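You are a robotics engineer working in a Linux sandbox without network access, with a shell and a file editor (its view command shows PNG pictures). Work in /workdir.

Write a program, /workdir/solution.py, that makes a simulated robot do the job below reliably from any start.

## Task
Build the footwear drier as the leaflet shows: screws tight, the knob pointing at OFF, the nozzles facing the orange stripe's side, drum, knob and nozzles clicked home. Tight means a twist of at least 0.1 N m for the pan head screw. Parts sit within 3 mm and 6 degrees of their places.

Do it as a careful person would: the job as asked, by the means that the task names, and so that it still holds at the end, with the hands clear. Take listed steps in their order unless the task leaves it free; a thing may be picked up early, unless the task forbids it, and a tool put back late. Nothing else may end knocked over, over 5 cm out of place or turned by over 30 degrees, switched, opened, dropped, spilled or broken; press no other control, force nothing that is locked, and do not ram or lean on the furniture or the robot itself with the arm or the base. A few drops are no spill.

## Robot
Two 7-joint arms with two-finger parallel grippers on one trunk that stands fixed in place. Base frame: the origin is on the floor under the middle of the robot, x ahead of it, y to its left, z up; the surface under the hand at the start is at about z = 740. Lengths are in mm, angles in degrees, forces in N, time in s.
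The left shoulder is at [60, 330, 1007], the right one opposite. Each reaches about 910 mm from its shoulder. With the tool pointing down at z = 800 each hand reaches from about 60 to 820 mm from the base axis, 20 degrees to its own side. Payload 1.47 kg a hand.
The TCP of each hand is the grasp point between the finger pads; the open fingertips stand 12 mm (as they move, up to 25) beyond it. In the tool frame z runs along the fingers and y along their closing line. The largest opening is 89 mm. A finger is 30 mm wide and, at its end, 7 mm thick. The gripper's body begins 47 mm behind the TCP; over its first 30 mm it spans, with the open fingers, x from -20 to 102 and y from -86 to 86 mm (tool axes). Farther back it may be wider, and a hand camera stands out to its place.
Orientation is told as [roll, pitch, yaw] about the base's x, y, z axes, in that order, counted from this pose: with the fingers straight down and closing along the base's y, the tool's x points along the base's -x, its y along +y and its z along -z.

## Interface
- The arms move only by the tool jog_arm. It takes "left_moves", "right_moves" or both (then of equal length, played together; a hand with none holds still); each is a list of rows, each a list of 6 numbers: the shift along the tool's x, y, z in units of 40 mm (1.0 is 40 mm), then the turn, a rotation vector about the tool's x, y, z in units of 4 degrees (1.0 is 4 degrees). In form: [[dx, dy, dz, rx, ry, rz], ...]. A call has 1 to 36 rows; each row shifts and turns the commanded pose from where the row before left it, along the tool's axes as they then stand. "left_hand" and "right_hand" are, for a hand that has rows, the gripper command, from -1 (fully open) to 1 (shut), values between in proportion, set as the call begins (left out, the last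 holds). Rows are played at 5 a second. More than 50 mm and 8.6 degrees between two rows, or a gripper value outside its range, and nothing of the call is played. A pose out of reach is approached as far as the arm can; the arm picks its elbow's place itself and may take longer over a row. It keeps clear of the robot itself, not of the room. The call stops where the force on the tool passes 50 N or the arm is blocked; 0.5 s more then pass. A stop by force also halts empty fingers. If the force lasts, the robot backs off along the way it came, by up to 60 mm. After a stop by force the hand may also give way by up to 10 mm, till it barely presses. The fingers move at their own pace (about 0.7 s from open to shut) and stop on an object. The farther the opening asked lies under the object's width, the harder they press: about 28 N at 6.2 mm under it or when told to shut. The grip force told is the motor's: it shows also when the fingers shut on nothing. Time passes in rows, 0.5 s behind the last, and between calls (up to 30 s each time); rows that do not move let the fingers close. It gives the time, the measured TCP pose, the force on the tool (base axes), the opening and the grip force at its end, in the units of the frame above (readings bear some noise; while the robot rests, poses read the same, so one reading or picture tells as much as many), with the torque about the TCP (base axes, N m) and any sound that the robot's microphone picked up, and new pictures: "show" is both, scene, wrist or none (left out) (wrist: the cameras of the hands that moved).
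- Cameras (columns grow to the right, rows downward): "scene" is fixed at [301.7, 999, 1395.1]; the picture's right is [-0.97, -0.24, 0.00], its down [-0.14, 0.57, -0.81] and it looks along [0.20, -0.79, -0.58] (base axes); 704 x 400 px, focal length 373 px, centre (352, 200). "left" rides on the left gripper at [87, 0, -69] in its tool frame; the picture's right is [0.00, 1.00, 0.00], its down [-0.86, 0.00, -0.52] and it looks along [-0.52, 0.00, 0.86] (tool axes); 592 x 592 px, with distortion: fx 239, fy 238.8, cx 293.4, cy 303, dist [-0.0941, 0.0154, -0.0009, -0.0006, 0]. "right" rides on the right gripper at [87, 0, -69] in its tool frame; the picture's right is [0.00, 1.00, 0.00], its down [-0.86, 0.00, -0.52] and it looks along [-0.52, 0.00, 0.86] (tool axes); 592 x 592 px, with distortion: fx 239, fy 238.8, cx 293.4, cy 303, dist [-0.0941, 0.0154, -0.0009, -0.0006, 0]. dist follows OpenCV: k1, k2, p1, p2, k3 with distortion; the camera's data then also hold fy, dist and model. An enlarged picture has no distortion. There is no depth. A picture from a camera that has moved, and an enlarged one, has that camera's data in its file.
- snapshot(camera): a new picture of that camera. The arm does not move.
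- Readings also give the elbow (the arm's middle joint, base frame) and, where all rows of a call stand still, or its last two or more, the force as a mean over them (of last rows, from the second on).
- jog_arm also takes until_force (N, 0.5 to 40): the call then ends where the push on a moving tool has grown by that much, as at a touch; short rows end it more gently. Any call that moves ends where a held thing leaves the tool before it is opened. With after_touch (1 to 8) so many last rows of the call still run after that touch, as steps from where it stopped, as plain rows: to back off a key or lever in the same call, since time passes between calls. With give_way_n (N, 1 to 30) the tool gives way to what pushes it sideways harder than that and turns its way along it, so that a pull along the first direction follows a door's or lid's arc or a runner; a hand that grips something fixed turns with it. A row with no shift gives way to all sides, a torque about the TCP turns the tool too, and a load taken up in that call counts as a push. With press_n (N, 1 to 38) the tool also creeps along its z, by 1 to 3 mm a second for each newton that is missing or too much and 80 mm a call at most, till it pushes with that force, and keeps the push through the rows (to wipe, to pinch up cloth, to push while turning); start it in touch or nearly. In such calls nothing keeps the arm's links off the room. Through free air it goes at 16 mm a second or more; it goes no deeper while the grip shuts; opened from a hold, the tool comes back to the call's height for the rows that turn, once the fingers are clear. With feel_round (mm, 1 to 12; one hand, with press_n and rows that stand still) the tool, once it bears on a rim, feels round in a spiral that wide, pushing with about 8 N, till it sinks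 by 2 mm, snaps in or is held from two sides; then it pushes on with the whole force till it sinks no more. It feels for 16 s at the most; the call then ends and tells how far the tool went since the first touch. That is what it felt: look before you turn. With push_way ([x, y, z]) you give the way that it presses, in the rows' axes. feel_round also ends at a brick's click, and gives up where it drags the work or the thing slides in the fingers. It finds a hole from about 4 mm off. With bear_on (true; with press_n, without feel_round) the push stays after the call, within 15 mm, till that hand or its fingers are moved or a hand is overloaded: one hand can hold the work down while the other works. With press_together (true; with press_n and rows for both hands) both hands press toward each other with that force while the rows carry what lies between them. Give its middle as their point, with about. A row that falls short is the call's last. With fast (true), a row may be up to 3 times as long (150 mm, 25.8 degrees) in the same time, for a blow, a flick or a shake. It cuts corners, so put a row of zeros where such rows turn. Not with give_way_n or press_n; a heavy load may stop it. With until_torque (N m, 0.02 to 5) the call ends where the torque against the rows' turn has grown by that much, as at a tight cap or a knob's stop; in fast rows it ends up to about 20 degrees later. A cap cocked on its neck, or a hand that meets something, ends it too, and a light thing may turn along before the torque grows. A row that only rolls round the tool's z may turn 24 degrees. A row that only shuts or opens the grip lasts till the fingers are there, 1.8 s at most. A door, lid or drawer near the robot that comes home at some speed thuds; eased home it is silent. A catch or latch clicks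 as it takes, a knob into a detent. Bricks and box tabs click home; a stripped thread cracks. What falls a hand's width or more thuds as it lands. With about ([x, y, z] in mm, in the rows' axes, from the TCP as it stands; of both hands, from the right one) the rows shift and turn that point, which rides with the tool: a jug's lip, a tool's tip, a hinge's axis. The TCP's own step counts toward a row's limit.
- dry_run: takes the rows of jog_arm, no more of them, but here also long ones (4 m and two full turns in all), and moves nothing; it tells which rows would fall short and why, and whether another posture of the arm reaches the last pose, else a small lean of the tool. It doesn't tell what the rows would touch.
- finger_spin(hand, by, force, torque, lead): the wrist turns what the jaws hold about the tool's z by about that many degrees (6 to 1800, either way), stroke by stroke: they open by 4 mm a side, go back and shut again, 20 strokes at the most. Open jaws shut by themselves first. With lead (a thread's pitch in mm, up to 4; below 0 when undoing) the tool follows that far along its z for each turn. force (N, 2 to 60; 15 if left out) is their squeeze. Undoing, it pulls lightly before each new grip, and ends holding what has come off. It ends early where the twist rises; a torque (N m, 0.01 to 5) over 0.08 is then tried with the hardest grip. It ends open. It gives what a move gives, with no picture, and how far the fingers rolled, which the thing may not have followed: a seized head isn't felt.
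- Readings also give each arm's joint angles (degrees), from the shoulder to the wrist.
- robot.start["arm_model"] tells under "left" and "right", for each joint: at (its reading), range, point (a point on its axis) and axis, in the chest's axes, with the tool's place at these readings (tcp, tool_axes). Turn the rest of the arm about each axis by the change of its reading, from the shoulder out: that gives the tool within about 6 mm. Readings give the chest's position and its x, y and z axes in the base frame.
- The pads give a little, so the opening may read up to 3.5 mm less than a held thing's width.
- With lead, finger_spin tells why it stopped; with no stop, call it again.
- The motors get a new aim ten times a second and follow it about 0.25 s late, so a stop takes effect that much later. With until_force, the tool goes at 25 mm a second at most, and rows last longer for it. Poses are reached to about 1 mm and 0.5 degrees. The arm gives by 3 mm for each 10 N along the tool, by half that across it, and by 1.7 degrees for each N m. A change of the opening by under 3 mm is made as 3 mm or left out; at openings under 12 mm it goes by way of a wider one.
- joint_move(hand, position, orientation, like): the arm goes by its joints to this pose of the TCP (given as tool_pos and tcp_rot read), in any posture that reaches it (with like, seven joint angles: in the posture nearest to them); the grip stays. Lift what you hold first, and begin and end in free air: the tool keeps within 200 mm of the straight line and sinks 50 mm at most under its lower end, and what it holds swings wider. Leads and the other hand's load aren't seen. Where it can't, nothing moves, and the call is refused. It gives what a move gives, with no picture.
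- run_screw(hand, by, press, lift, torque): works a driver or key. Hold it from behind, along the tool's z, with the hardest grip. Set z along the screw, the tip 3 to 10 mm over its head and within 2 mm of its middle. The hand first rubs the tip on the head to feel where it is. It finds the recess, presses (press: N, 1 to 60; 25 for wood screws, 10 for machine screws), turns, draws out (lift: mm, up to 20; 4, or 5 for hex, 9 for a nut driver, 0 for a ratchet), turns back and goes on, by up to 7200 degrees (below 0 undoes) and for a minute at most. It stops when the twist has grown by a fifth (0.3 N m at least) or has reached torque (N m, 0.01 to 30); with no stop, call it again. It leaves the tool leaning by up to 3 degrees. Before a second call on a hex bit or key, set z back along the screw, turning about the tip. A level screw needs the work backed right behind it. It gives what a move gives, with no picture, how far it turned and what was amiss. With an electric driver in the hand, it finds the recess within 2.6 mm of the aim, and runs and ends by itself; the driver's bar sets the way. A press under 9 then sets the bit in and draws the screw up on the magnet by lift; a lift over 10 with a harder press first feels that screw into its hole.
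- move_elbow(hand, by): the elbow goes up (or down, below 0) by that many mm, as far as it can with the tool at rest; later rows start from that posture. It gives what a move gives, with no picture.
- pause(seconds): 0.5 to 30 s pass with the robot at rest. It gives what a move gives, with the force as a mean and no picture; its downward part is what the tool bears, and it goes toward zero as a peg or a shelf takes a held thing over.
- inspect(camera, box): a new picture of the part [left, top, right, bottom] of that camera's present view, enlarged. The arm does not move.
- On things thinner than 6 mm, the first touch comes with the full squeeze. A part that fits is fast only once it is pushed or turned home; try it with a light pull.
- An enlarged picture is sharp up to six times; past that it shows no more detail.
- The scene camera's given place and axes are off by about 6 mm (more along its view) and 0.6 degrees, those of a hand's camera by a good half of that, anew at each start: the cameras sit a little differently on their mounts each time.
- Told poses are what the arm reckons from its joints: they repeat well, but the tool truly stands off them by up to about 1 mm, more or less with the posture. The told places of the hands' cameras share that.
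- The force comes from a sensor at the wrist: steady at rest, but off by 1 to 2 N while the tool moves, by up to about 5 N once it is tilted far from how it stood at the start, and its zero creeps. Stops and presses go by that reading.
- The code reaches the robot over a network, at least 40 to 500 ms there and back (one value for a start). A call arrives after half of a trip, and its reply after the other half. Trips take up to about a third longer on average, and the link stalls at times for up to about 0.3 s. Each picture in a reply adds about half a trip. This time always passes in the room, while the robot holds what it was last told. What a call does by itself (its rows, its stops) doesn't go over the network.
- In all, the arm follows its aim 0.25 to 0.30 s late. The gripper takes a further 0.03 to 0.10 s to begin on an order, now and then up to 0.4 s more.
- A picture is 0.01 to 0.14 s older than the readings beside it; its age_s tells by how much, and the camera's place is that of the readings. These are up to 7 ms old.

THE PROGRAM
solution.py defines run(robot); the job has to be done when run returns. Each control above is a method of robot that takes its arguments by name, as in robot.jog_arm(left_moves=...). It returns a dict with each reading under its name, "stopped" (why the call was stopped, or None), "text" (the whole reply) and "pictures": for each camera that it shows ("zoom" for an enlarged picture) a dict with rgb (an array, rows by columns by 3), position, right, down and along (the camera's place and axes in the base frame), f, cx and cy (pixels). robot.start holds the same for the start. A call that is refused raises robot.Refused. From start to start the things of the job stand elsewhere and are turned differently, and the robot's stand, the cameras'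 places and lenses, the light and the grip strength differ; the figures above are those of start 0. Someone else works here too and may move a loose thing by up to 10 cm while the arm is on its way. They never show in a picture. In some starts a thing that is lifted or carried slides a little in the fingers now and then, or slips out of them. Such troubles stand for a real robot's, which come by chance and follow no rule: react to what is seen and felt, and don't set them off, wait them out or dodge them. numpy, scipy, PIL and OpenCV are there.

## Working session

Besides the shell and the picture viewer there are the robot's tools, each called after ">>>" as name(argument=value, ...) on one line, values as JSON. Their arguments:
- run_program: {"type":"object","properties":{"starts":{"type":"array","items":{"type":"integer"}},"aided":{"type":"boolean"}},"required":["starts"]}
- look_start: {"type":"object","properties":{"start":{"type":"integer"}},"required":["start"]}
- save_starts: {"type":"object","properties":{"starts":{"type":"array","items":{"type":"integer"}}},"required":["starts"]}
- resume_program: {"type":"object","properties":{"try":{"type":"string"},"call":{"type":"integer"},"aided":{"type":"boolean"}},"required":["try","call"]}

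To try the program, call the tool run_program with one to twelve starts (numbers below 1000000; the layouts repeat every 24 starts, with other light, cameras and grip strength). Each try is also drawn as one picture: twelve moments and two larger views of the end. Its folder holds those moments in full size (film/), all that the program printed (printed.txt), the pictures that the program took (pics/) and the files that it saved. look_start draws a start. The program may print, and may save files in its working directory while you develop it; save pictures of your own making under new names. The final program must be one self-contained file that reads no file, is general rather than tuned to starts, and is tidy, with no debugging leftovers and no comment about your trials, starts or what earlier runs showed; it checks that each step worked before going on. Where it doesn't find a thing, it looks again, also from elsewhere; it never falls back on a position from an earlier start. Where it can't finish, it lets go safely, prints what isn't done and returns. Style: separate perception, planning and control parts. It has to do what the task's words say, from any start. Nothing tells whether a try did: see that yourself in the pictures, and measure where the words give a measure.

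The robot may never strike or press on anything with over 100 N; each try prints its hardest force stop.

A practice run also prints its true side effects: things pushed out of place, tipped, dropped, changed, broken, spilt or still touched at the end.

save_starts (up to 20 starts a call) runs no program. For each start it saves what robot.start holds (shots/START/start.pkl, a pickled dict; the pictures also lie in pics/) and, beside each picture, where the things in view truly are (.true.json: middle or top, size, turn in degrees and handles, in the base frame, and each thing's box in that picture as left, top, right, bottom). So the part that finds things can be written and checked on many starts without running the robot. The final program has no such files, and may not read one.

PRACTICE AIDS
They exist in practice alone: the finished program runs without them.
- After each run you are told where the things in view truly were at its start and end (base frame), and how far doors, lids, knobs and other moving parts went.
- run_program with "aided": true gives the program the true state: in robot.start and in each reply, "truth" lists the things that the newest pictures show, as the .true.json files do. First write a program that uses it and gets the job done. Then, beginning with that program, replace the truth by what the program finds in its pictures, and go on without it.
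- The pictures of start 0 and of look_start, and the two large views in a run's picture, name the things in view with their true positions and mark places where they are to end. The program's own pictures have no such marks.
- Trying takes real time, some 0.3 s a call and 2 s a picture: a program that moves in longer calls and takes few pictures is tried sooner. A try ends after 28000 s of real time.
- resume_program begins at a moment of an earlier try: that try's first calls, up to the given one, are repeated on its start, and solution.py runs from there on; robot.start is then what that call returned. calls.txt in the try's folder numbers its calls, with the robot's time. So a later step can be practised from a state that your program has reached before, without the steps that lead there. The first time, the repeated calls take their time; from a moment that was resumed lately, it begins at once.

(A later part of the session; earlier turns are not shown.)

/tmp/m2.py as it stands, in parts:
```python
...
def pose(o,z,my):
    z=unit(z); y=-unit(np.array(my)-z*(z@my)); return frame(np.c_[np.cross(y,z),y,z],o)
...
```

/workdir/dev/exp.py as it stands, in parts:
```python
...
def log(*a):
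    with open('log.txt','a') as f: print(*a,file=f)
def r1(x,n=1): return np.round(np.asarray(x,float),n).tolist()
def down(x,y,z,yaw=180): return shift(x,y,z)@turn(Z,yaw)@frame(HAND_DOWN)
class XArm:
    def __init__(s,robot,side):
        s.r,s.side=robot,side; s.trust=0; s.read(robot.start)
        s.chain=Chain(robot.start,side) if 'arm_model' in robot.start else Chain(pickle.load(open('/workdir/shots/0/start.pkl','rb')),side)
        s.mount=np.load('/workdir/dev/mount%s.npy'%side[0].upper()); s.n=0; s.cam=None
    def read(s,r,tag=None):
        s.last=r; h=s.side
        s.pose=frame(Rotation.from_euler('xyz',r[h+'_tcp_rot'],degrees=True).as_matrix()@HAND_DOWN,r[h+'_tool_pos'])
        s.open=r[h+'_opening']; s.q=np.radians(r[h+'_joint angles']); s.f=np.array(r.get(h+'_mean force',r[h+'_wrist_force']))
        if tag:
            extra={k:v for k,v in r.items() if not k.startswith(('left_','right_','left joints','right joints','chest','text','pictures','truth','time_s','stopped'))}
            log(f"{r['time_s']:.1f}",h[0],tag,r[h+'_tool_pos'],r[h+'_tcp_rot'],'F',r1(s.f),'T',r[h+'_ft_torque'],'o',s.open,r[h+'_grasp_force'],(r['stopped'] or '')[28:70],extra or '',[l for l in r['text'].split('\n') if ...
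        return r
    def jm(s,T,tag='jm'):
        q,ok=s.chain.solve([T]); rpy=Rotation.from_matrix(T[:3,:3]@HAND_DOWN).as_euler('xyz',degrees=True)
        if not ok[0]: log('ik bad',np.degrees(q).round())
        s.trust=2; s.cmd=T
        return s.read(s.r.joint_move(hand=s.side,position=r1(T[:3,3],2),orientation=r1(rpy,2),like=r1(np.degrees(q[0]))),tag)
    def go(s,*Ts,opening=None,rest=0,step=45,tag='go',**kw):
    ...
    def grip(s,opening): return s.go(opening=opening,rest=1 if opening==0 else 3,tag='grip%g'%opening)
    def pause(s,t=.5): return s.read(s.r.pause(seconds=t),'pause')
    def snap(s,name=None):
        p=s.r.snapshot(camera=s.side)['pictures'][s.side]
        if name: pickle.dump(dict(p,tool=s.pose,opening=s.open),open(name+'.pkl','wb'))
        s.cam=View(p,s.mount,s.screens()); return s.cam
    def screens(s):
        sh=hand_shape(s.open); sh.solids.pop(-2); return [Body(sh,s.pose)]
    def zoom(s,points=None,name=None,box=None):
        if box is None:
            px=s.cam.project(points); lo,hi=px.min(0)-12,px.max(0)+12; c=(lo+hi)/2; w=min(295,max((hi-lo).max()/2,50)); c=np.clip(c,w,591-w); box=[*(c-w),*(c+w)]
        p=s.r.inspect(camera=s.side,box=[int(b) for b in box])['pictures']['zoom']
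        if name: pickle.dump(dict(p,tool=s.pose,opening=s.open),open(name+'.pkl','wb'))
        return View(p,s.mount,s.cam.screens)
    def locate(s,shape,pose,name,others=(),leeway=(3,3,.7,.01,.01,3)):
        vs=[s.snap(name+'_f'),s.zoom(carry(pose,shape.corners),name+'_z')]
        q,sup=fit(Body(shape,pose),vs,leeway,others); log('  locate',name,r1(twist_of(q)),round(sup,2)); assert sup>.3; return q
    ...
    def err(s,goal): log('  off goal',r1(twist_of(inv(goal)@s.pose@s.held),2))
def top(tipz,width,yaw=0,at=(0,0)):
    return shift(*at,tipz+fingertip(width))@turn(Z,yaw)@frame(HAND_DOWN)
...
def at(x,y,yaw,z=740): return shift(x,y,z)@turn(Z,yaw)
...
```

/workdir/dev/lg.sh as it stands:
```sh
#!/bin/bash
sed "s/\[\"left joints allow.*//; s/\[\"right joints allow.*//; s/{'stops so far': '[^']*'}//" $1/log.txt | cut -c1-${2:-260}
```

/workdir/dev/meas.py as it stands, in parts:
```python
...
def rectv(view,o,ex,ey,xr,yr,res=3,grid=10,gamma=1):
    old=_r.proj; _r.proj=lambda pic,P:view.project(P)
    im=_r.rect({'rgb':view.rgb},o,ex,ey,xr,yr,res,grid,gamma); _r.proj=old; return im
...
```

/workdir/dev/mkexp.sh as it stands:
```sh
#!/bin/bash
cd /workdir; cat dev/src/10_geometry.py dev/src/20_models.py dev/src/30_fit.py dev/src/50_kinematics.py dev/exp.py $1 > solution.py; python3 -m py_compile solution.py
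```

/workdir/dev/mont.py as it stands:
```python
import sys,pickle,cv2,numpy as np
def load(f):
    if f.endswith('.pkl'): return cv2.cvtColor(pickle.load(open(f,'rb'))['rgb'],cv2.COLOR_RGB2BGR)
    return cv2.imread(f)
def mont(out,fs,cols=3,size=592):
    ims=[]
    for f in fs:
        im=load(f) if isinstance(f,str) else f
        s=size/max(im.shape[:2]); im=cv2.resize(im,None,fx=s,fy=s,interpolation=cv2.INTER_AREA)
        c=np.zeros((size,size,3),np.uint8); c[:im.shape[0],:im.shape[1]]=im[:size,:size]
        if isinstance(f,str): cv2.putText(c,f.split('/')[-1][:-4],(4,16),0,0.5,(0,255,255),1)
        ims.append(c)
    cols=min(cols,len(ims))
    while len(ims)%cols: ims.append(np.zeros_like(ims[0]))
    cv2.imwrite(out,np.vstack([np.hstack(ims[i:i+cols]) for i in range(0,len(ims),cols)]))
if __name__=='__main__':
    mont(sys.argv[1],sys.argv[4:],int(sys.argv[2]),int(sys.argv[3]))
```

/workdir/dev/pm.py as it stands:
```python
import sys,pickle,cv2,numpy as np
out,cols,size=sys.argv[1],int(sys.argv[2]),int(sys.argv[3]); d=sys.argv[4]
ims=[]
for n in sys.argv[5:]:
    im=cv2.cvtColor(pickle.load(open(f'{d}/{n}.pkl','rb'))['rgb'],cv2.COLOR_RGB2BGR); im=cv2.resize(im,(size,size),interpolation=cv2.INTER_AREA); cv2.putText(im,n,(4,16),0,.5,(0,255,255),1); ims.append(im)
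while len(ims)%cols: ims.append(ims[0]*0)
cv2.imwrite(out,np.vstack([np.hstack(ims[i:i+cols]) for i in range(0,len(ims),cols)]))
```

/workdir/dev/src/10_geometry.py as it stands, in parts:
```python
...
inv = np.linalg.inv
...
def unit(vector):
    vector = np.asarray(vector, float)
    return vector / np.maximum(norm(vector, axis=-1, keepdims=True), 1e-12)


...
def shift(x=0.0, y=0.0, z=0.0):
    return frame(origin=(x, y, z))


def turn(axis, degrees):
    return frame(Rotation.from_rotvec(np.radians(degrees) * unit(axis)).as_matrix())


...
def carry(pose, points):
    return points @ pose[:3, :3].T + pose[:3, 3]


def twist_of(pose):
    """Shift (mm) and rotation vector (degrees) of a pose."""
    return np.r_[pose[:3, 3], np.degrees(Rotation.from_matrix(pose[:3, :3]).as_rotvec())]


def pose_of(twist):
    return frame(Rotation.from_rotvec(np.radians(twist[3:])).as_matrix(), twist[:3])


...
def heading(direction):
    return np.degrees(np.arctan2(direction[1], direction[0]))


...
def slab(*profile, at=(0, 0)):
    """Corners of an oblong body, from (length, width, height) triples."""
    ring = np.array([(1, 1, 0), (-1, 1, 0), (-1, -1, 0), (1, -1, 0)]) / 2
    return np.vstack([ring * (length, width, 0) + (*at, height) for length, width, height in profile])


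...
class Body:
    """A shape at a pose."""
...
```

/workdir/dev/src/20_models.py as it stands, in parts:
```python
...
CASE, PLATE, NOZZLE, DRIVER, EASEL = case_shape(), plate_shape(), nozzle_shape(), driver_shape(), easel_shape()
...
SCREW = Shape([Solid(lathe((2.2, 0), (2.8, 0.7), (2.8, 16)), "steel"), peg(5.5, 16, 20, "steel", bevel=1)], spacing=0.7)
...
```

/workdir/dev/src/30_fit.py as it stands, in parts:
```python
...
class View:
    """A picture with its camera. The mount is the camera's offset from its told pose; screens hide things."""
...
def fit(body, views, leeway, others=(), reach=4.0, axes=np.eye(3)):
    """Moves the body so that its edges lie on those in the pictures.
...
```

View /tmp/a.png

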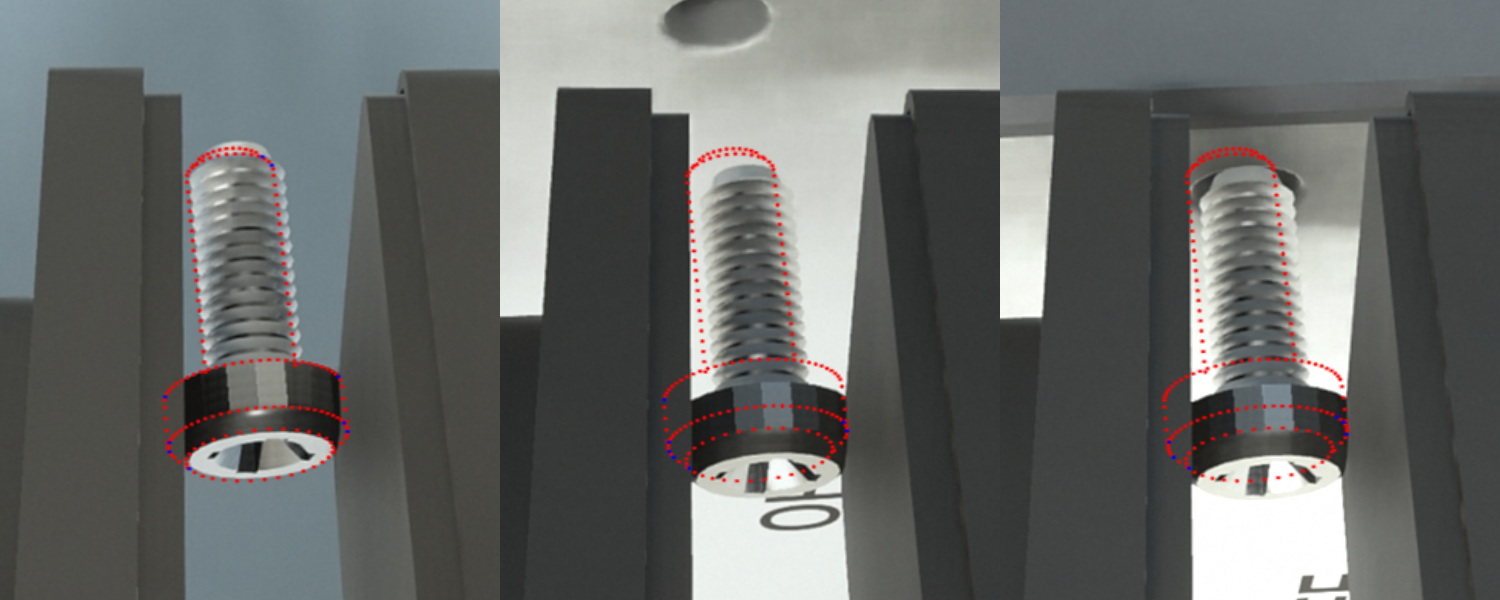

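```bash
cd /workdir && cat > /tmp/t.py <<'E'
exec(open('/workdir/dev/meas.py').read())
HD=np.diag([-1.,1,-1])
for f in sorted(glob.glob('/workdir/runs/01[1567]_start0/*_f.pkl')):
    p=pickle.load(open(f,'rb')); v=View(p); T=p['tool']
    t=twist_of(inv(T)@v.told); d=T[:3,:3]@(t[:3]-(87.05,0,-69.6))
    print(f[14:].ljust(32),np.round(T[:3,3]),np.round(Rotation.from_matrix(T[:3,:3]@HD).as_euler('xyz',degrees=True)),np.round(t,2),np.round(d,2),p.get('age_s'))
E
OPENBLAS_NUM_THREADS=1 python3 /tmp/t.py; python3 -c "
import pickle;p=pickle.load(open('/workdir/runs/016_start0/s2h_f.pkl','rb'));print({k:v for k,v in p.items() if k not in('rgb',)})"
```

```text
011_start0/drum_done_f.pkl       [673. 137. 857.] [  0.   0. 180.] [ 8.696e+01 -4.000e-02 -6.955e+01 -2.453e+01 -2.440e+01  8.764e+01] [-0.08  0.04 -0.05] 0.131
011_start0/filter_done_f.pkl     [624. 134. 862.] [0. 1. 3.] [ 86.26   0.19 -69.67 -24.27 -24.47  87.64] [0.78 0.23 0.05] 0.114
011_start0/filter_f.pkl          [451.  45. 849.] [  -0.    0. -119.] [ 86.88   0.49 -69.85 -24.5  -24.44  87.62] [ 0.35 -0.39  0.25] 0.117
011_start0/filter_in_f.pkl       [623. 133. 809.] [0. 0. 2.] [ 86.13  -0.3  -69.5  -24.34 -24.41  87.59] [ 0.93 -0.26 -0.1 ] 0.108
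011_start0/h1_done_f.pkl         [682. 194. 874.] [  0.   1. -88.] [ 86.37   0.39 -69.95 -24.38 -24.49  87.67] [ 0.41 -0.67  0.34] 0.132
011_start0/h1_f.pkl              [531. 156. 850.] [  -0.    0. -163.] [ 87.16   0.45 -69.75 -24.49 -24.38  87.68] [ 0.23 -0.4   0.15] 0.114
011_start0/h1_in_f.pkl           [682. 195. 812.] [  0.  -0. -88.] [ 86.55   0.41 -69.55 -24.38 -24.5   87.64] [ 0.43 -0.49 -0.05] 0.118
011_start0/h2_done_f.pkl         [686.  80. 859.] [-0.  2. 91.] [ 86.71  -0.35 -69.61 -24.35 -24.36  87.67] [ 0.34  0.35 -0.  ] 0.117
011_start0/h2_f.pkl              [ 416. -130.  850.] [  0.   0. 103.] [ 86.98  -0.65 -69.6  -24.35 -24.3   87.64] [0.62 0.22 0.  ] 0.12
011_start0/h2_in_f.pkl           [686.  79. 813.] [-0.  0. 92.] [ 86.87  -0.2  -69.35 -24.35 -24.37  87.65] [ 0.19  0.19 -0.25] 0.127
011_start0/timer_f.pkl           [407. 290. 846.] [   0.   -0. -171.] [ 87.22   0.11 -69.55 -24.43 -24.4   87.61] [ 0.19 -0.08 -0.05] 0.121
015_start0/case_f.pkl            [517. 186. 917.] [ 0. -0. 91.] [ 86.75  -0.31 -69.46 -24.35 -24.27  87.61] [ 0.31  0.31 -0.14] 0.122
015_start0/plate_done_f.pkl      [556. 128. 898.] [ 0.  0. 90.] [ 86.55  -0.46 -69.8  -24.4  -24.33  87.68] [0.46 0.5  0.2 ] 0.129
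015_start0/plate_f.pkl           [650. 412. 842.] [ -0.   0. 179.] [ 87.16   0.35 -69.45 -24.46 -24.35  87.62] [ 0.1  -0.35 -0.15] 0.122
015_start0/plate_in_f.pkl        [556. 129. 853.] [-0.  0. 90.] [ 86.82  -0.51 -69.55 -24.4  -24.36  87.66] [ 0.51  0.23 -0.05] 0.126
015_start0/timer_done_f.pkl      [648. 130. 894.] [  0.   1. 180.] [ 87.15   0.34 -69.34 -24.48 -24.34  87.68] [ 0.1  -0.34 -0.26] 0.113
015_start0/timer_f.pkl           [506. 274. 848.] [   0.    0. -171.] [ 87.26   0.24 -69.6  -24.45 -24.41  87.61] [ 0.24 -0.21  0.  ] 0.13
015_start0/timer_in_f.pkl        [650. 129. 838.] [  1.   0. 180.] [ 87.1   -0.13 -69.81 -24.42 -24.38  87.64] [0.05 0.13 0.2 ] 0.117
016_start0/s1_f.pkl              [500. 680. 850.] [  0.  -0. 180.] [ 87.08   0.19 -69.85 -24.45 -24.41  87.68] [ 0.03 -0.19  0.25] 0.129
016_start0/s1b_f.pkl             [520. 642. 846.] [ -0.  -0. -22.] [ 86.51   0.23 -69.85 -24.37 -24.53  87.65] [0.59 0.01 0.25] 0.122
016_start0/s1h_f.pkl             [521. 642. 826.] [ -0.  -0. -22.] [ 86.18  -0.16 -69.7  -24.32 -24.42  87.61] [ 0.75 -0.47  0.1 ] 0.129
016_start0/s2_f.pkl              [713. 449. 838.] [  -0.   -0. -173.] [ 87.13   0.38 -69.31 -24.44 -24.43  87.66] [ 0.13 -0.37 -0.3 ] 0.106
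016_start0/s2b_f.pkl             [702. 448. 792.] [   0.   55. -178.] [ 87.11  -0.   -69.3  -24.47 -24.34  87.53] [ 0.28  0.01 -0.13] 0.116
016_start0/s2h_f.pkl             [702. 448. 827.] [   0.   55. -178.] [ 87.55  -0.2  -69.36 -24.48 -24.34  87.55] [0.48 0.21 0.27] 0.12
017_start0/d_f.pkl               [ 496.  530. 1010.] [   0.   -0. -160.] [ 8.700e+01 -8.000e-02 -7.005e+01 -2.450e+01 -2.440e+01  8.764e+01] [-0.08  0.06  0.45] 0.106
017_start0/dh_f.pkl              [ 495.  537. 1054.] [   1.   -1. -160.] [ 87.19   0.34 -69.63 -24.47 -24.46  87.64] [ 0.25 -0.27  0.04] 0.113
017_start0/in2_f.pkl             [598. 245. 834.] [  4. -22. -90.] [ 86.45   0.5  -69.49 -24.42 -24.53  87.58] [ 0.51 -0.58  0.16] 0.117
017_start0/in3_f.pkl             [598. 245. 832.] [  4. -22. -90.] [ 86.28   0.51 -69.64 -24.41 -24.49  87.56] [ 0.51 -0.68  0.36] 0.115
017_start0/in5_f.pkl             [598. 245. 862.] [  4. -22. -90.] [ 86.77   0.42 -69.5  -24.46 -24.54  87.58] [ 0.43 -0.28  0.04] 0.114
017_start0/in_f.pkl              [598. 244. 845.] [  5. -22. -90.] [ 86.09   0.49 -69.46 -24.41 -24.44  87.6 ] [ 0.5  -0.92  0.27] 0.111
{'position': array([695.1, 448.1, 938.8]), 'right': array([ 0.029 , -0.9996,  0.0014]), 'down': array([-0.9142, -0.0271, -0.4043]), 'along': array([ 0.4042,  0.0105, -0.9146]), 'f': 239.0, 'cx': 293.4, 'cy': 303.0, 'fy': 238.8, 'dist': array([-0.0941,  0.0154, -0.0009, -0.0006,  0.    ]), 'model': 'radial', 'age_s': 0.12, 'tool': array([[ 5.73323982e-01,  2.96662441e-02,  8.18791503e-01,
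         7.01700000e+02],
       [ 1.70158586e-02, -9.99559860e-01,  2.43011645e-02,
         4.48100000e+02],
       [ 8.19152044e-01,  0.00000000e+00, -5.73576436e-01,
         8.27300000e+02],
       [ 0.00000000e+00,  0.00000000e+00,  0.00000000e+00,
         1.00000000e+00]]), 'opening': 10.8}
```

```bash
cd /workdir
python3 - <<'E'
import re
s=open('dev/exp.py').read()
s=s.replace("s.cam=View(p,s.mount,s.screens()); return s.cam","s.cam=View(p,s.mount,s.screens()); s.cam.pose=s.pose@NOM@s.mount; return s.cam")
s=s.replace("return View(p,s.mount,s.cam.screens)","v=View(p,s.mount,s.cam.screens); v.pose=s.cam.pose; return v")
s=s.replace("class XArm:","NOM=pose_of(np.array([87.05,0,-69.6,-24.456,-24.409,87.632]))\nclass XArm:")
s=s.replace("    def snap(s,name=None):\n","    def snap(s,name=None):\n        s.read(s.r.pause(seconds=.5))\n")
open('dev/exp.py','w').write(s)
E
cat > /tmp/e6.py <<'E'
def run(robot):
    L=XArm(robot,'left'); P=Body(PLATE,at(601.5,128.5,90.3,792)); C=Body(CASE,at(601,128.6,90.2))
    L.held=pose_of(np.array([-4.683, -1.215, 39.204, -1.946, -157.716, -6.32])); L.shape=SCREW
    def goal(z):
        g=P.pose@shift(96,0,z); T=g@inv(L.held); return g@turn(Z,90.3-heading(T[:3,0]))
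    T=goal(6+12)@inv(L.held)
    L.go(shift(z=120)@L.pose); L.jm(shift(z=120)@T); L.go(shift(z=70)@T,rest=2); v0=[L.snap('hi_f'),L.zoom(carry(P.pose@shift(80,0,6),slab((60,150,0))),'hi_z')]
    L.go(T,rest=3,tag='over')
    load=Body(SCREW,L.pose@L.held)
    vs=[L.snap('in_f'),L.zoom(np.vstack([carry(load.pose,SCREW.corners),carry(goal(0),SCREW.corners)]),'in_z')]
    ray=unit(load.centre-vs[0].eye); ax=np.c_[np.cross(L.pose[:3,1],ray),L.pose[:3,1],ray]
    q,s=fit(load,vs,[1,1,.01,1,1,1],axes=ax,reach=2); log(' held',r1(twist_of(inv(L.pose)@q@inv(L.held)),2),s); L.held=inv(L.pose)@q
    p,s=fit(P,vs+v0,[2,2,2,.02,.02,1],[Body(SCREW,q)],reach=3); log(' plate',r1(twist_of(p),2),s); P.pose=p
    for dx in (0,1.2,-1.2,2.4,-2.4):
        off=shift(*P.pose[:3,0]*dx)
        L.go(off@goal(8.5)@inv(L.held),rest=2,tag='at'); L.err(goal(0))
        L.go(off@goal(-6)@inv(L.held),until_force=2,step=2,rest=1,tag='in'); L.err(goal(0)); L.snap('in3_f'); L.zoom(carry(goal(0),SCREW.corners*1.3),'in3_z%g'%dx)
        if (inv(P.pose)@L.pose@L.held)[2,3]<4: break
    L.pause()
    L.grip(20); L.snap(); L.zoom(carry(goal(-3),SCREW.corners*1.3),'in4_z')
    L.go(shift(z=30)@L.pose,rest=2); q=L.locate(SCREW,goal(-3),'in5',[P],(1,1,4,3,3,.1)); log(r1(twist_of(inv(P.pose)@q)))
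    L.pause()
    L.go(shift(z=1050-L.pose[2,3])@L.pose)
    D=at(496,530,0,747)
    T=D@top(205-42,33.6,200)
    L.jm(shift(z=130)@T); L.go(shift(z=70)@T,opening=55,rest=3); D=L.locate(DRIVER,D,'d',leeway=(3,3,2,1.5,1.5,.1))
    T=D@top(205-42,33.6,200); L.go(shift(z=50)@T); L.go(T,until_force=8,rest=1,tag='desc'); L.grip(0); L.held=inv(L.pose)@D; L.shape=DRIVER
    L.go(L.pose@shift(z=-120),step=20,rest=3,tag='lift'); L.snap('dh_f'); L.zoom(carry(L.pose@L.held,DRIVER.corners),'dh_z')
    L.zoom(carry(L.pose@L.held,slab((10,10,-10),(10,10,30))),'dh_t'); log(r1(twist_of(L.held),3))
    pickle.dump(robot.inspect(camera='scene',box=[260,120,400,300])['pictures']['zoom'],open('dh_s.pkl','wb'))
    L.pause()
E
dev/mkexp.sh /tmp/e6.py
```

```text
(no output)
```

>>> resume_program(try="016_start0", call=309)

```text
start 0: the program ran to its end; ended at 469 s after 51 calls; force stops 0; side effects: bd driver is still touched; picture: runs/018_start0/film.png
truly, at the start (base frame, mm): drier case middle [693.0, 137.0, 769.0], turned 93.0 degrees; blower motor middle [554.0, 74.0, 755.0], turned -84.0 degrees; clockwork timer middle [407.0, 290.0, 771.0], turned 99.0 degrees; air filter middle [451.0, 46.0, 760.0], turned -29.0 degrees; heater block middle [532.0, 156.0, 760.0], turned 17.0 degrees; heater block middle [416.0, -130.0, 760.0], turned -77.0 degrees; socket plate middle [650.0, 458.0, 755.0], turned 179.0 degrees; scent pod middle [502.0, 382.0, 752.0], turned -112.0 degrees; long pipe middle [722.0, -224.0, 830.0], turned -88.0 degrees; long pipe middle [720.0, -160.0, 830.0], turned -88.0 degrees; short pipe middle [700.0, -347.0, 790.0], turned 9.0 degrees; short pipe middle [480.0, 195.0, 790.0], turned 31.0 degrees; blower drum middle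 [403.0, 202.0, 748.0], turned -160.0 degrees; pan head screw middle [512.0, 646.0, 744.0], turned 103.0 degrees; pan head screw middle [464.0, 589.0, 744.0], turned -103.0 degrees; timer knob middle [565.0, 260.0, 748.0], turned 122.0 degrees
truly, at the end (base frame, mm): drier case middle [601.0, 129.0, 769.0], turned 91.0 degrees; clockwork timer middle [649.0, 130.0, 779.0], turned 91.0 degrees; socket plate middle [601.0, 129.0, 807.0], turned 91.0 degrees; scent pod middle [502.0, 382.0, 752.0], turned -112.0 degrees; long pipe middle [722.0, -224.0, 830.0], turned -88.0 degrees; short pipe middle [700.0, -347.0, 790.0], turned 9.0 degrees; short pipe middle [427.0, 169.0, 753.0], turned 116.0 degrees; pan head screw middle [600.0, 225.0, 798.0], turned 91.0 degrees; pan head screw middle [464.0, 589.0, 744.0], turned -103.0 degrees; timer knob middle [565.0, 260.0, 748.0], turned 122.0 degrees; air nozzle middle [529.0, -44.0, 755.0], turned 73.0 degrees; air nozzle middle [634.0, -59.0, 764.0], turned -37.0 degrees; air nozzle middle [617.0, -169.0, 755.0], turned -16.0 degrees; air nozzle middle [616.0, -285.0, 755.0], turned -163.0 degrees; cross screwdriver middle [496.0, 533.0, 973.0], turned -107.0 degrees; tool stand middle [467.0, 501.0, 782.0], turned -89.0 degrees
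```

```bash
cd /workdir && dev/lg.sh runs/018_start0; ls runs/018_start0 | grep pkl | tr '\n' ' '; python3 dev/pm.py /tmp/a.png 4 380 runs/018_start0 hi_z in3_z0 in3_z1.2 in4_z in5_z dh_z dh_t dh_s
```

```text
420.3 l jm [598.6, 243.3, 964.6] [4.9, -22.4, -89.6] F [-0.4, 0.1, -0.6] T [-0.03, -0.13, 0.0] o 10.8 27.9   
425.1 l over [598.6, 244.2, 844.6] [5.0, -21.8, -89.7] F [-0.1, -0.1, -0.9] T [0.01, -0.11, 0.0] o 10.8 28.1   
 held [-0.7, -0.02, -0.53, -0.85, 0.42, 0.42] 0.7187622294771016
 plate [601.09, 129.45, 792.5, 0.01, -0.06, 90.39] 0.6903366047816937
428.2 l at [598.0, 244.6, 835.0] [4.2, -22.5, -89.9] F [-0.4, 0.0, -0.8] T [0.02, -0.15, 0.02] o 10.8 28.5   
  off goal [0.32, -0.25, 8.66, 0.11, -0.02, -0.13]
429.7 l in [599.0, 245.0, 832.0] [4.1, -22.5, -89.9] F [-0.8, 0.0, -0.3] T [-0.02, -0.18, 0.03] o 10.8 28.2 : the force on the tool changed by as much  
  off goal [-0.04, 0.7, 5.65, 0.01, -0.02, -0.17]
432.6 l at [597.4, 246.5, 835.5] [4.2, -22.5, -89.9] F [-0.5, -0.0, -0.5] T [0.01, -0.16, 0.02] o 10.8 28.3   
  off goal [-1.6, -0.77, 9.16, 0.11, -0.02, -0.13]
434.0 l in [597.8, 246.7, 832.2] [4.2, -22.5, -89.9] F [-0.4, 0.1, 0.1] T [-0.02, -0.17, 0.02] o 10.8 27.7 : the force on the tool changed by as much  
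  off goal [-1.78, -0.37, 5.86, 0.11, -0.02, -0.13]
437.0 l at [598.6, 243.3, 834.6] [4.2, -22.5, -89.4] F [-0.3, -0.0, -0.4] T [0.0, -0.13, 0.0] o 10.8 27.4   
  off goal [1.63, 0.47, 8.26, 0.11, -0.02, 0.37]
439.3 l in [598.4, 243.3, 824.4] [4.1, -22.5, -89.4] F [-0.3, 0.3, -0.3] T [-0.02, -0.11, -0.01] o 10.8 27.9 : the force on the tool changed by as much  
  off goal [1.63, 0.2, -1.94, 0.01, -0.02, 0.33]
442.1 l pause [598.4, 243.2, 824.4] [4.1, -22.5, -89.4] F [-0.2, 0.0, -0.5] T [-0.02, -0.13, 0.0] o 10.8 27.7   
444.3 l grip20 [598.1, 243.4, 824.7] [4.2, -22.5, -89.4] F [0.3, 0.4, 0.4] T [-0.02, -0.14, 0.01] o 19.6 0.1   
  locate in5 [600.4, 225.2, 788.6, 1.4, 1.2, -87.7] 0.71
[95.7, 0.0, -4.0, 2.5, -0.1, -178.1]
450.1 l pause [598.0, 242.7, 854.2] [4.1, -22.5, -89.4] F [-0.5, 0.2, -0.6] T [-0.05, -0.13, 0.01] o 19.6 0.1   
454.6 l jm [495.7, 530.3, 1064.5] [0.0, 0.1, -159.7] F [-0.1, 0.1, -0.6] T [0.01, -0.03, 0.0] o 19.6 0.0   
  locate d [493.3, 529.2, 745.4, -1.3, 0.1, 0.0] 0.61
461.7 l desc [493.7, 533.0, 932.0] [0.9, -0.6, -159.7] F [-0.4, 0.0, -0.4] T [0.01, -0.07, 0.0] o 54.5 0.2   
463.0 l grip0 [493.8, 533.3, 932.3] [1.4, -0.6, -160.2] F [-0.4, -0.1, -0.4] T [-0.01, -0.11, -0.01] o 31.6 27.7   
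465.5 l lift [493.9, 536.2, 1051.2] [1.3, -0.6, -160.2] F [-0.3, -0.0, -1.1] T [0.01, -0.05, 0.0] o 31.6 28.1   
[0.046, -0.865, 186.946, -177.093, -30.915, -0.004]
468.7 l pause [493.8, 536.2, 1051.2] [1.3, -0.6, -160.2] F [-0.3, 0.0, -1.3] T [0.01, -0.07, 0.0] o 31.6 27.6   
d_f.pkl d_z.pkl dh_f.pkl dh_s.pkl dh_t.pkl dh_z.pkl hi_f.pkl hi_z.pkl in3_f.pkl in3_z-1.2.pkl in3_z0.pkl in3_z1.2.pkl in4_z.pkl in5_f.pkl in5_z.pkl in_f.pkl in_z.pkl 
```

View /tmp/a.png

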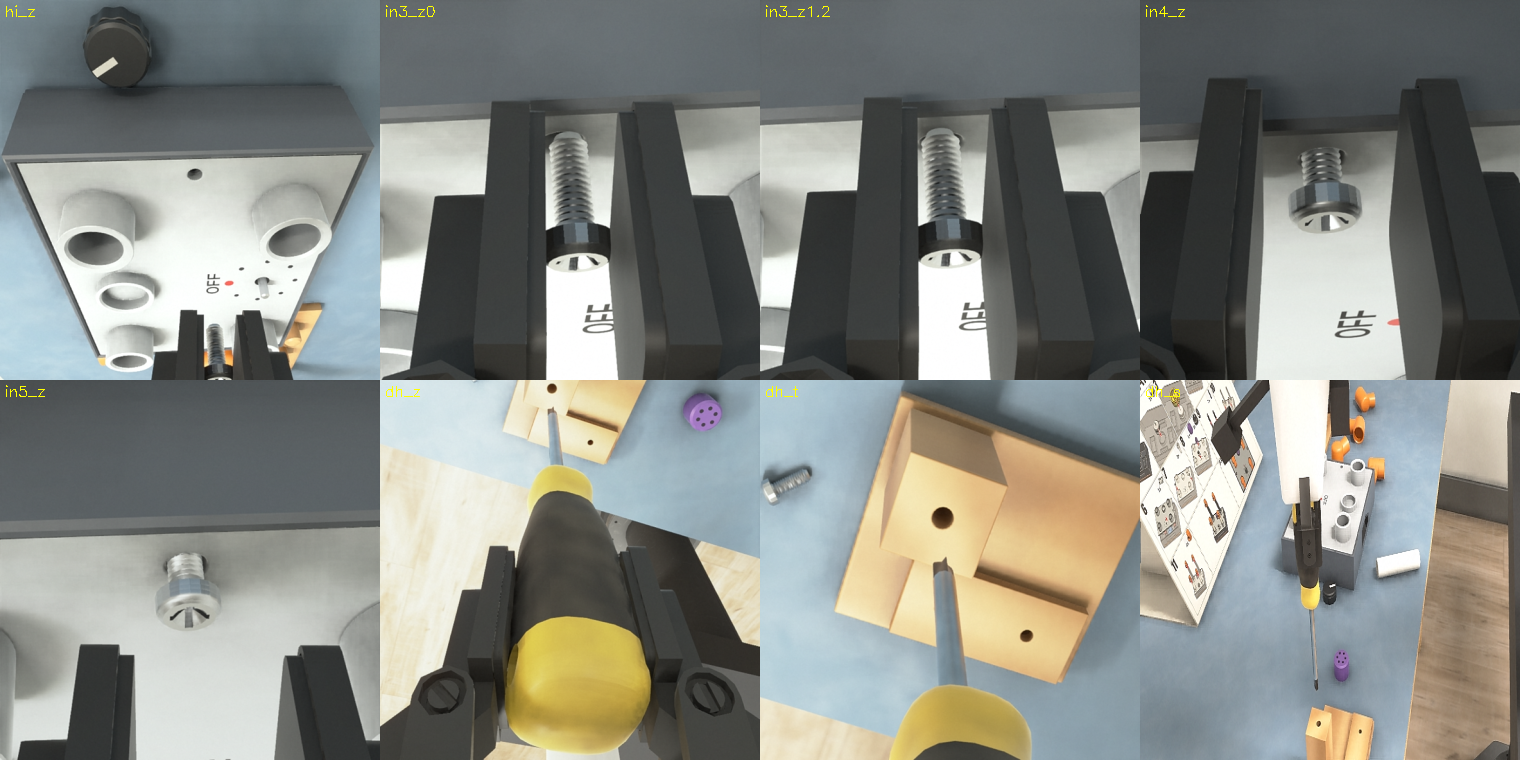

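```bash
cd /workdir && python3 - <<'E'
import json,glob
seen={}
for f in sorted(glob.glob('shots/*/pics/*.true.json')):
    d=json.load(open(f))
    for t in (d if isinstance(d,list) else d.get('things',d)):
        if t['name'] in('cross screwdriver','tool stand'): seen[(int(f.split('/')[1]),t['name'])]=t
for k,t in sorted(seen.items()): print(k[0],{a:b for a,b in t.items() if a!='box'})
E
ls runs/009_start0 runs/010_start0 | grep pkl | tr '\n' ' '
```

```text
case_c0.pkl case_c1.pkl case_c2.pkl case_c3.pkl case_c4.pkl case_r0.pkl case_r1.pkl case_r2.pkl casez_c0.pkl casez_c1.pkl casez_c2.pkl casez_c3.pkl casez_c4.pkl dial_p0.pkl dial_p1.pkl dial_p2.pkl dial_p3.pkl dial_p4.pkl dial_p5.pkl dial_p6.pkl drum_s0.pkl drum_s2.pkl filter_s0.pkl filter_s2.pkl full_c0.pkl full_c1.pkl full_c2.pkl full_c3.pkl full_c4.pkl full_n0.pkl full_n1.pkl full_n2.pkl full_p0.pkl full_p1.pkl full_p2.pkl full_p3.pkl full_p4.pkl full_p5.pkl full_p6.pkl full_r0.pkl full_r1.pkl full_r2.pkl full_s0.pkl full_s2.pkl full_t0.pkl full_t1.pkl full_t2.pkl heater_s0.pkl heater_s2.pkl knob_s0.pkl knob_s2.pkl motor_s0.pkl motor_s2.pkl nozA_n0.pkl nozA_n1.pkl nozA_n2.pkl nozB_n0.pkl nozB_n1.pkl nozB_n2.pkl nozC_n0.pkl nozC_n1.pkl nozC_n2.pkl plate_p0.pkl plate_p1.pkl plate_p2.pkl plate_p3.pkl plate_p4.pkl plate_p5.pkl plate_p6.pkl pod_s0.pkl pod_s2.pkl rack_n0.pkl rack_n1.pkl rack_n2.pkl screw_t0.pkl screw_t1.pkl screw_t2.pkl spipe_s0.pkl spipe_s2.pkl stand_s0.pkl stand_s2.pkl stand_t0.pkl stand_t1.pkl stand_t2.pkl standz_t0.pkl standz_t1.pkl standz_t2.pkl timer_s0.pkl timer_s2.pkl cal00_f.pkl cal00_z.pkl cal01_f.pkl cal01_z.pkl cal02_f.pkl cal02_z.pkl cal03_f.pkl cal03_z.pkl cal10_f.pkl cal10_z.pkl cal11_f.pkl cal11_z.pkl cal12_f.pkl cal12_z.pkl cal13_f.pkl cal13_z.pkl case2_f.pkl case2_z.pkl case_f.pkl case_lift.pkl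 case_z.pkl drum_done_f.pkl drum_done_z.pkl drum_f.pkl drum_in_f.pkl drum_in_z.pkl drum_z.pkl fing_o0.pkl fing_o12.pkl fing_o40.pkl fing_o6.pkl fingl0.pkl fingl1.pkl fingr0.pkl fingr1.pkl motor_done_f.pkl motor_done_z.pkl motor_f.pkl motor_in_f.pkl motor_in_z.pkl motor_z.pkl 
```

```bash
cd /workdir && cat > /tmp/t.py <<'E'
exec(open('/workdir/dev/meas.py').read()); exec(open('/workdir/dev/src/20_models.py').read())
NOM=pose_of(np.array([87.05,0,-69.6,-24.456,-24.409,87.632])); M=np.load('/workdir/dev/mountL.npy')
def W(d,n):
    p=pickle.load(open(f'/workdir/runs/{d}_start0/{n}.pkl','rb')); v=View(p)
    if 'tool' in p: v.pose=p['tool']@NOM@M; v.tool=p['tool']
    return v
s=W('018','dh_s'); z=W('018','dh_z'); t=W('018','dh_t'); T=z.tool
ims=[]
for v,o in ((s,T[:3,3]),(z,T[:3,3]),(t,T[:3,3])):
    a=-T[:3,2]; e=unit(np.cross(a,v.eye-o))
    ims.append(rectv(v,o,e,a,(-30,30),(-200,30),res=4))
cv2.imwrite('/tmp/a.png',np.hstack(ims+[cv2.resize(cv2.cvtColor(W('018','d_z').rgb,cv2.COLOR_RGB2BGR),(ims[0].shape[0]*2//3,)*2)[:,:].repeat(1,0).take(np.minimum(np.arange(ims[0].shape[0]),ims[0].shape[0]*2//3-1),0)]))
E
OPENBLAS_NUM_THREADS=1 python3 /tmp/t.py
```

```text
(no output)
```

View /tmp/a.png

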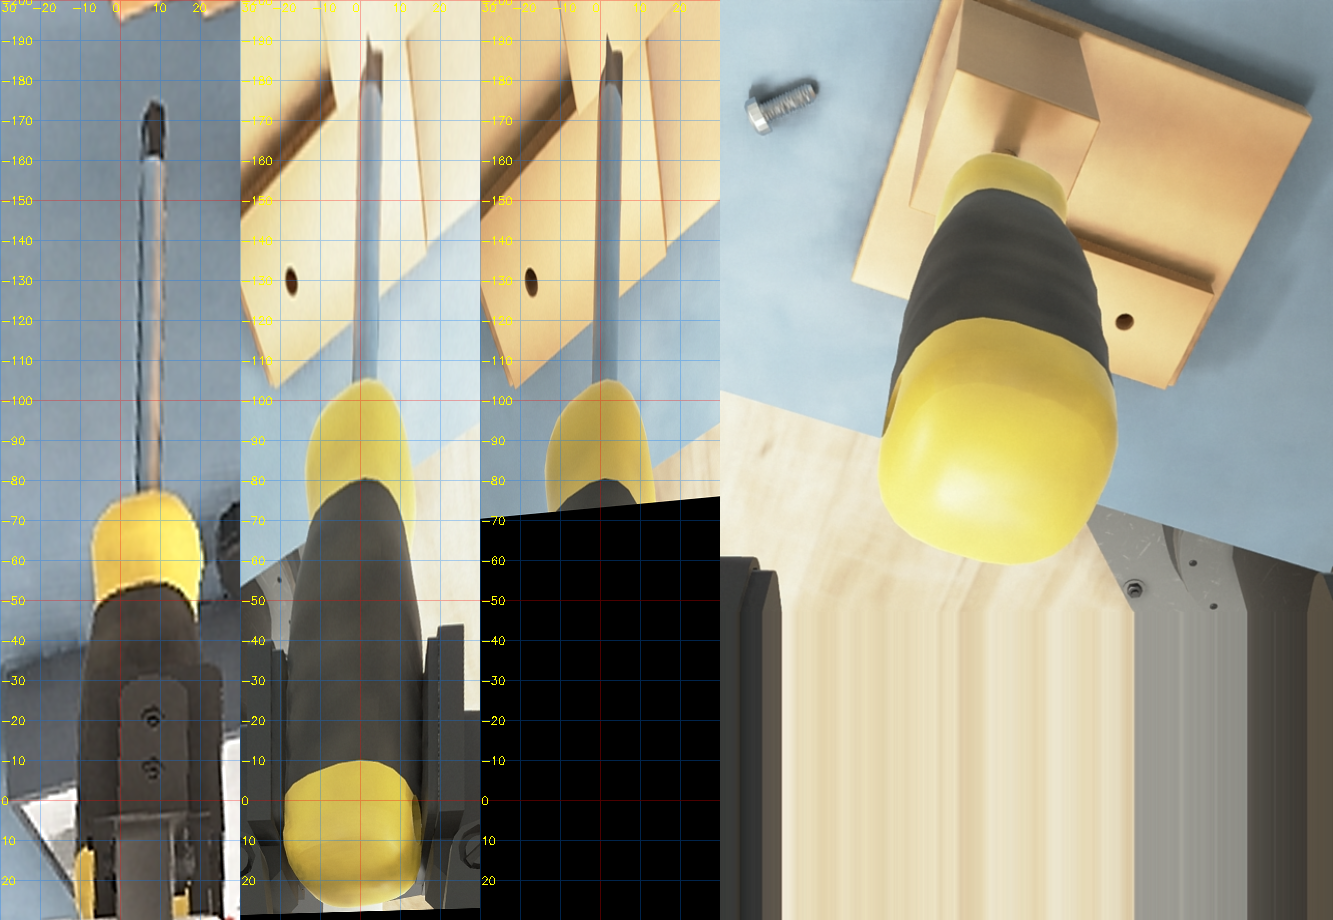

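```bash
cd /workdir && tail -1 runs/018_start0/calls.txt; cat > /tmp/e7.py <<'E'
def run(robot):
    L=XArm(robot,'left'); P=Body(PLATE,at(601.1,129.3,90.39,792.4)); C=Body(CASE,at(601,128.6,90.2)); home=L.pose
    tip=np.array([3.2,-1.9,181]); R=down(0,0,0,180)
    def T(z): return shift(*(np.array([600.4,225.2,808.6+z])-R[:3,:3]@tip))@R
    L.go(shift(z=1070-T(0)[2,3])@T(0)); L.go(T(6),rest=2,tag='over'); L.snap('sd_f'); L.zoom(np.array([600.4,225.2,808.6])+slab((25,25,-10),(25,25,25)),'sd_z')
    for i in range(3):
        L.read(robot.run_screw(hand='left',by=3600,press=10,lift=4,torque=0.4),'screw'); log(L.last['text'].split('chest axes')[1][50:]); log({k:v for k,v in L.last.items() if not k.startswith(('left_','right_','chest','text'))}); L.trust=0
        L.snap('sd%d_f'%i); L.zoom(np.array([600.4,225.2,808.6])+slab((25,25,-10),(25,25,25)),'sd%d_z'%i)
        if L.last['stopped'] or 1: break
    L.pause()
E
dev/mkexp.sh /tmp/e7.py
```

```text
360 468.7 s pause
```

>>> resume_program(try="018_start0", call=360)

```text
start 0: the program ran to its end; ended at 535 s after 10 calls; force stops 0; side effects: bd driver is still touched; picture: runs/019_start0/film.png
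truly, at the start (base frame, mm): drier case middle [693.0, 137.0, 769.0], turned 93.0 degrees; blower motor middle [554.0, 74.0, 755.0], turned -84.0 degrees; clockwork timer middle [407.0, 290.0, 771.0], turned 99.0 degrees; air filter middle [451.0, 46.0, 760.0], turned -29.0 degrees; heater block middle [532.0, 156.0, 760.0], turned 17.0 degrees; heater block middle [416.0, -130.0, 760.0], turned -77.0 degrees; socket plate middle [650.0, 458.0, 755.0], turned 179.0 degrees; scent pod middle [502.0, 382.0, 752.0], turned -112.0 degrees; long pipe middle [722.0, -224.0, 830.0], turned -88.0 degrees; long pipe middle [720.0, -160.0, 830.0], turned -88.0 degrees; short pipe middle [700.0, -347.0, 790.0], turned 9.0 degrees; short pipe middle [480.0, 195.0, 790.0], turned 31.0 degrees; blower drum middle [403.0, 202.0, 748.0], turned -160.0 degrees; pan head screw middle [512.0, 646.0, 744.0], turned 103.0 degrees; pan head screw middle [464.0, 589.0, 744.0], turned -103.0 degrees; timer knob middle [565.0, 260.0, 748.0], turned 122.0 degrees
truly, at the end (base frame, mm): drier case middle [601.0, 129.0, 769.0], turned 91.0 degrees; clockwork timer middle [649.0, 130.0, 779.0], turned 91.0 degrees; socket plate middle [601.0, 129.0, 807.0], turned 91.0 degrees; scent pod middle [502.0, 382.0, 752.0], turned -112.0 degrees; long pipe middle [722.0, -224.0, 830.0], turned -88.0 degrees; long pipe middle [720.0, -160.0, 830.0], turned -88.0 degrees; short pipe middle [700.0, -347.0, 790.0], turned 9.0 degrees; short pipe middle [427.0, 169.0, 753.0], turned 116.0 degrees; pan head screw middle [600.0, 225.0, 796.0], turned -92.0 degrees; pan head screw middle [464.0, 589.0, 744.0], turned -103.0 degrees; timer knob middle [565.0, 260.0, 748.0], turned 122.0 degrees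; air nozzle middle [529.0, -44.0, 755.0], turned 73.0 degrees; air nozzle middle [634.0, -59.0, 764.0], turned -37.0 degrees; air nozzle middle [617.0, -169.0, 755.0], turned -16.0 degrees; air nozzle middle [616.0, -285.0, 755.0], turned -163.0 degrees; cross screwdriver middle [595.0, 228.0, 911.0], turned 61.0 degrees
```

```bash
cd /workdir && dev/lg.sh runs/019_start0 700; python3 dev/pm.py /tmp/a.png 4 380 runs/019_start0 sd_f sd_z sd0_f sd0_z
```

```text
472.6 l over [596.3, 222.9, 995.9] [0.2, 0.1, 179.9] F [0.1, 0.1, -1.6] T [-0.01, -0.05, 0.0] o 31.6 28.2   
531.9 l screw [596.2, 223.4, 989.0] [0.6, -0.1, 17.9] F [0.1, 0.1, -1.2] T [-0.01, 0.0, -0.01] o 30.8 27.7  {'stops so far': '1, the hardest at 50 N', 'turned': 612.0} 
0]]
stops so far: 1, the hardest at 50 N
turned: 612.0
{'stopped': None, 'time_s': 531.9, 'stops so far': '1, the hardest at 50 N', 'turned': 612.0, 'pictures': {}}
534.7 l pause [596.3, 223.5, 989.1] [0.6, -0.2, 17.9] F [-0.0, 0.0, -1.2] T [0.03, -0.02, -0.01] o 30.8 27.4   
```

View /tmp/a.png

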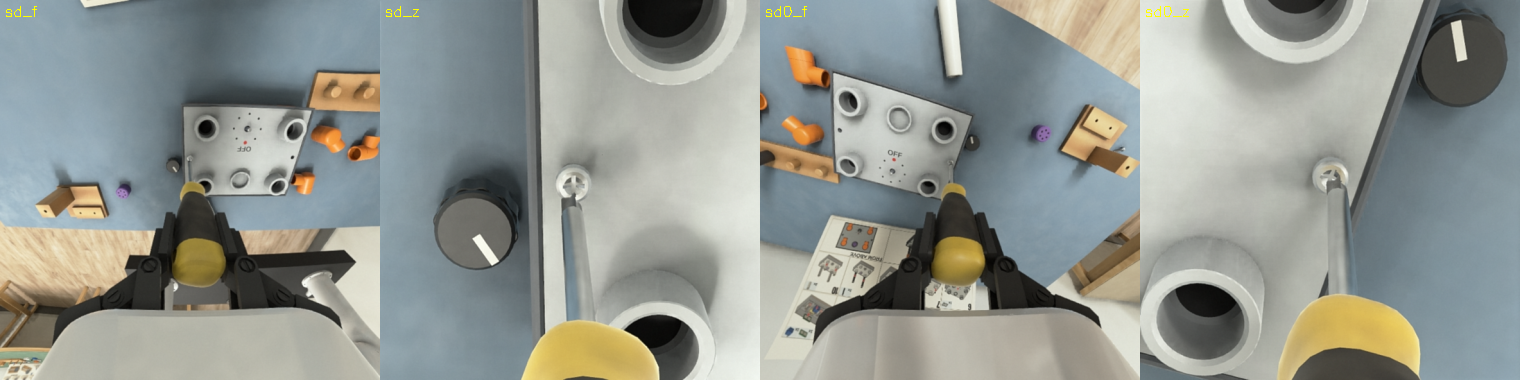

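```bash
cd /workdir && cat > /tmp/e8.py <<'E'
def run(robot):
    L=XArm(robot,'left'); P=Body(PLATE,at(601.1,129.3,90.39,792.4)); C=Body(CASE,at(601,128.6,90.2))
    for i in range(6):
        L.read(robot.run_screw(hand='left',by=3600,press=10,lift=4,torque=0.25),'screw'); log(L.last['text'].split('chest axes')[1][50:]); log({k:v for k,v in L.last.items() if not k.startswith(('left_','right_','chest','text'))},np.degrees(L.q).round()); L.trust=0
        L.snap('sd%d_f'%i); L.zoom(np.array([600.4,225.2,803.6])+slab((25,25,-10),(25,25,25)),'sd%d_z'%i)
        if L.last['stopped'] or abs(L.last.get('turned',0))<100 and 0: break
        if 'twist' in open('log.txt').read(): break
    L.pause()
E
dev/mkexp.sh /tmp/e8.py
```

```text
(no output)
```

>>> resume_program(try="019_start0", call=370)

```text
start 0: the program ran to its end; ended at 645 s after 9 calls; force stops 0; side effects: bd driver is still touched; picture: runs/020_start0/film.png
truly, at the start (base frame, mm): drier case middle [693.0, 137.0, 769.0], turned 93.0 degrees; blower motor middle [554.0, 74.0, 755.0], turned -84.0 degrees; clockwork timer middle [407.0, 290.0, 771.0], turned 99.0 degrees; air filter middle [451.0, 46.0, 760.0], turned -29.0 degrees; heater block middle [532.0, 156.0, 760.0], turned 17.0 degrees; heater block middle [416.0, -130.0, 760.0], turned -77.0 degrees; socket plate middle [650.0, 458.0, 755.0], turned 179.0 degrees; scent pod middle [502.0, 382.0, 752.0], turned -112.0 degrees; long pipe middle [722.0, -224.0, 830.0], turned -88.0 degrees; long pipe middle [720.0, -160.0, 830.0], turned -88.0 degrees; short pipe middle [700.0, -347.0, 790.0], turned 9.0 degrees; short pipe middle [480.0, 195.0, 790.0], turned 31.0 degrees; blower drum middle [403.0, 202.0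, 748.0], turned -160.0 degrees; pan head screw middle [512.0, 646.0, 744.0], turned 103.0 degrees; pan head screw middle [464.0, 589.0, 744.0], turned -103.0 degrees; timer knob middle [565.0, 260.0, 748.0], turned 122.0 degrees
truly, at the end (base frame, mm): drier case middle [601.0, 129.0, 769.0], turned 91.0 degrees; clockwork timer middle [649.0, 130.0, 779.0], turned 91.0 degrees; socket plate middle [601.0, 129.0, 807.0], turned 91.0 degrees; scent pod middle [502.0, 382.0, 752.0], turned -112.0 degrees; long pipe middle [722.0, -224.0, 830.0], turned -88.0 degrees; short pipe middle [700.0, -347.0, 790.0], turned 9.0 degrees; short pipe middle [427.0, 169.0, 753.0], turned 116.0 degrees; pan head screw middle [600.0, 225.0, 792.0], turned 59.0 degrees; pan head screw middle [464.0, 589.0, 744.0], turned -103.0 degrees; timer knob middle [565.0, 260.0, 748.0], turned 122.0 degrees; air nozzle middle [529.0, -44.0, 755.0], turned 73.0 degrees; air nozzle middle [634.0, -59.0, 764.0], turned -37.0 degrees; air nozzle middle [617.0, -169.0, 755.0], turned -16.0 degrees; air nozzle middle [616.0, -285.0, 755.0], turned -163.0 degrees; cross screwdriver middle [601.0, 221.0, 901.0], turned -144.0 degrees; drier leaflet middle [937.0, 185.0, 873.0], turned -85.0 degrees
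```

```bash
cd /workdir && dev/lg.sh runs/020_start0 700; tail -1 runs/020_start0/calls.txt
```

```text
587.9 l screw [598.3, 225.7, 986.4] [-0.3, 1.9, 37.7] F [-0.7, 0.4, -0.8] T [-0.05, -0.14, -0.01] o 30.4 28.3  {'stops so far': '1, the hardest at 50 N', 'turned': 913.0} 
0]]
stops so far: 1, the hardest at 50 N
turned: 913.0
{'stopped': None, 'time_s': 587.9, 'stops so far': '1, the hardest at 50 N', 'turned': 913.0, 'pictures': {}} [  -8.   16.   21.   94.   -4.   72. -128.]
642.6 l screw [600.0, 224.7, 978.8] [-0.1, 3.0, 166.4] F [-0.6, 0.4, 0.0] T [0.01, -0.11, -0.08] o 30.0 28.0  {'stops so far': '1, the hardest at 50 N', 'turned': 782.0} 
0.0, 1.0]]
stops so far: 1, the hardest at 50 N
turned: 782.0
stopped: the twist has grown
{'stopped': 'the twist has grown', 'time_s': 642.6, 'stops so far': '1, the hardest at 50 N', 'turned': 782.0, 'pictures': {}} [  4.  13.   8. 100.  -2.  64.  -1.]
645.3 l pause [600.0, 224.7, 978.8] [-0.1, 3.0, 166.5] F [-0.3, 0.2, -0.6] T [0.02, -0.05, -0.24] o 30.0 27.4   
379 645.3 s pause
```

```bash
cd /workdir && cp runs/009_start0/{timer_s0,timer_s2,knob_s0,knob_s2,pod_s0}.pkl /tmp/ && cp runs/015_start0/{timer_z,timer_done_z,plate_done_z}.pkl /tmp/ && python3 dev/pm.py /tmp/a.png 4 380 /tmp timer_s0 timer_s2 timer_z timer_done_z knob_s0 knob_s2 pod_s0 plate_done_z; ls pics
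```

```text
leaf.png
m1.png
m2.png
scenes0.png
scenes1.png
```

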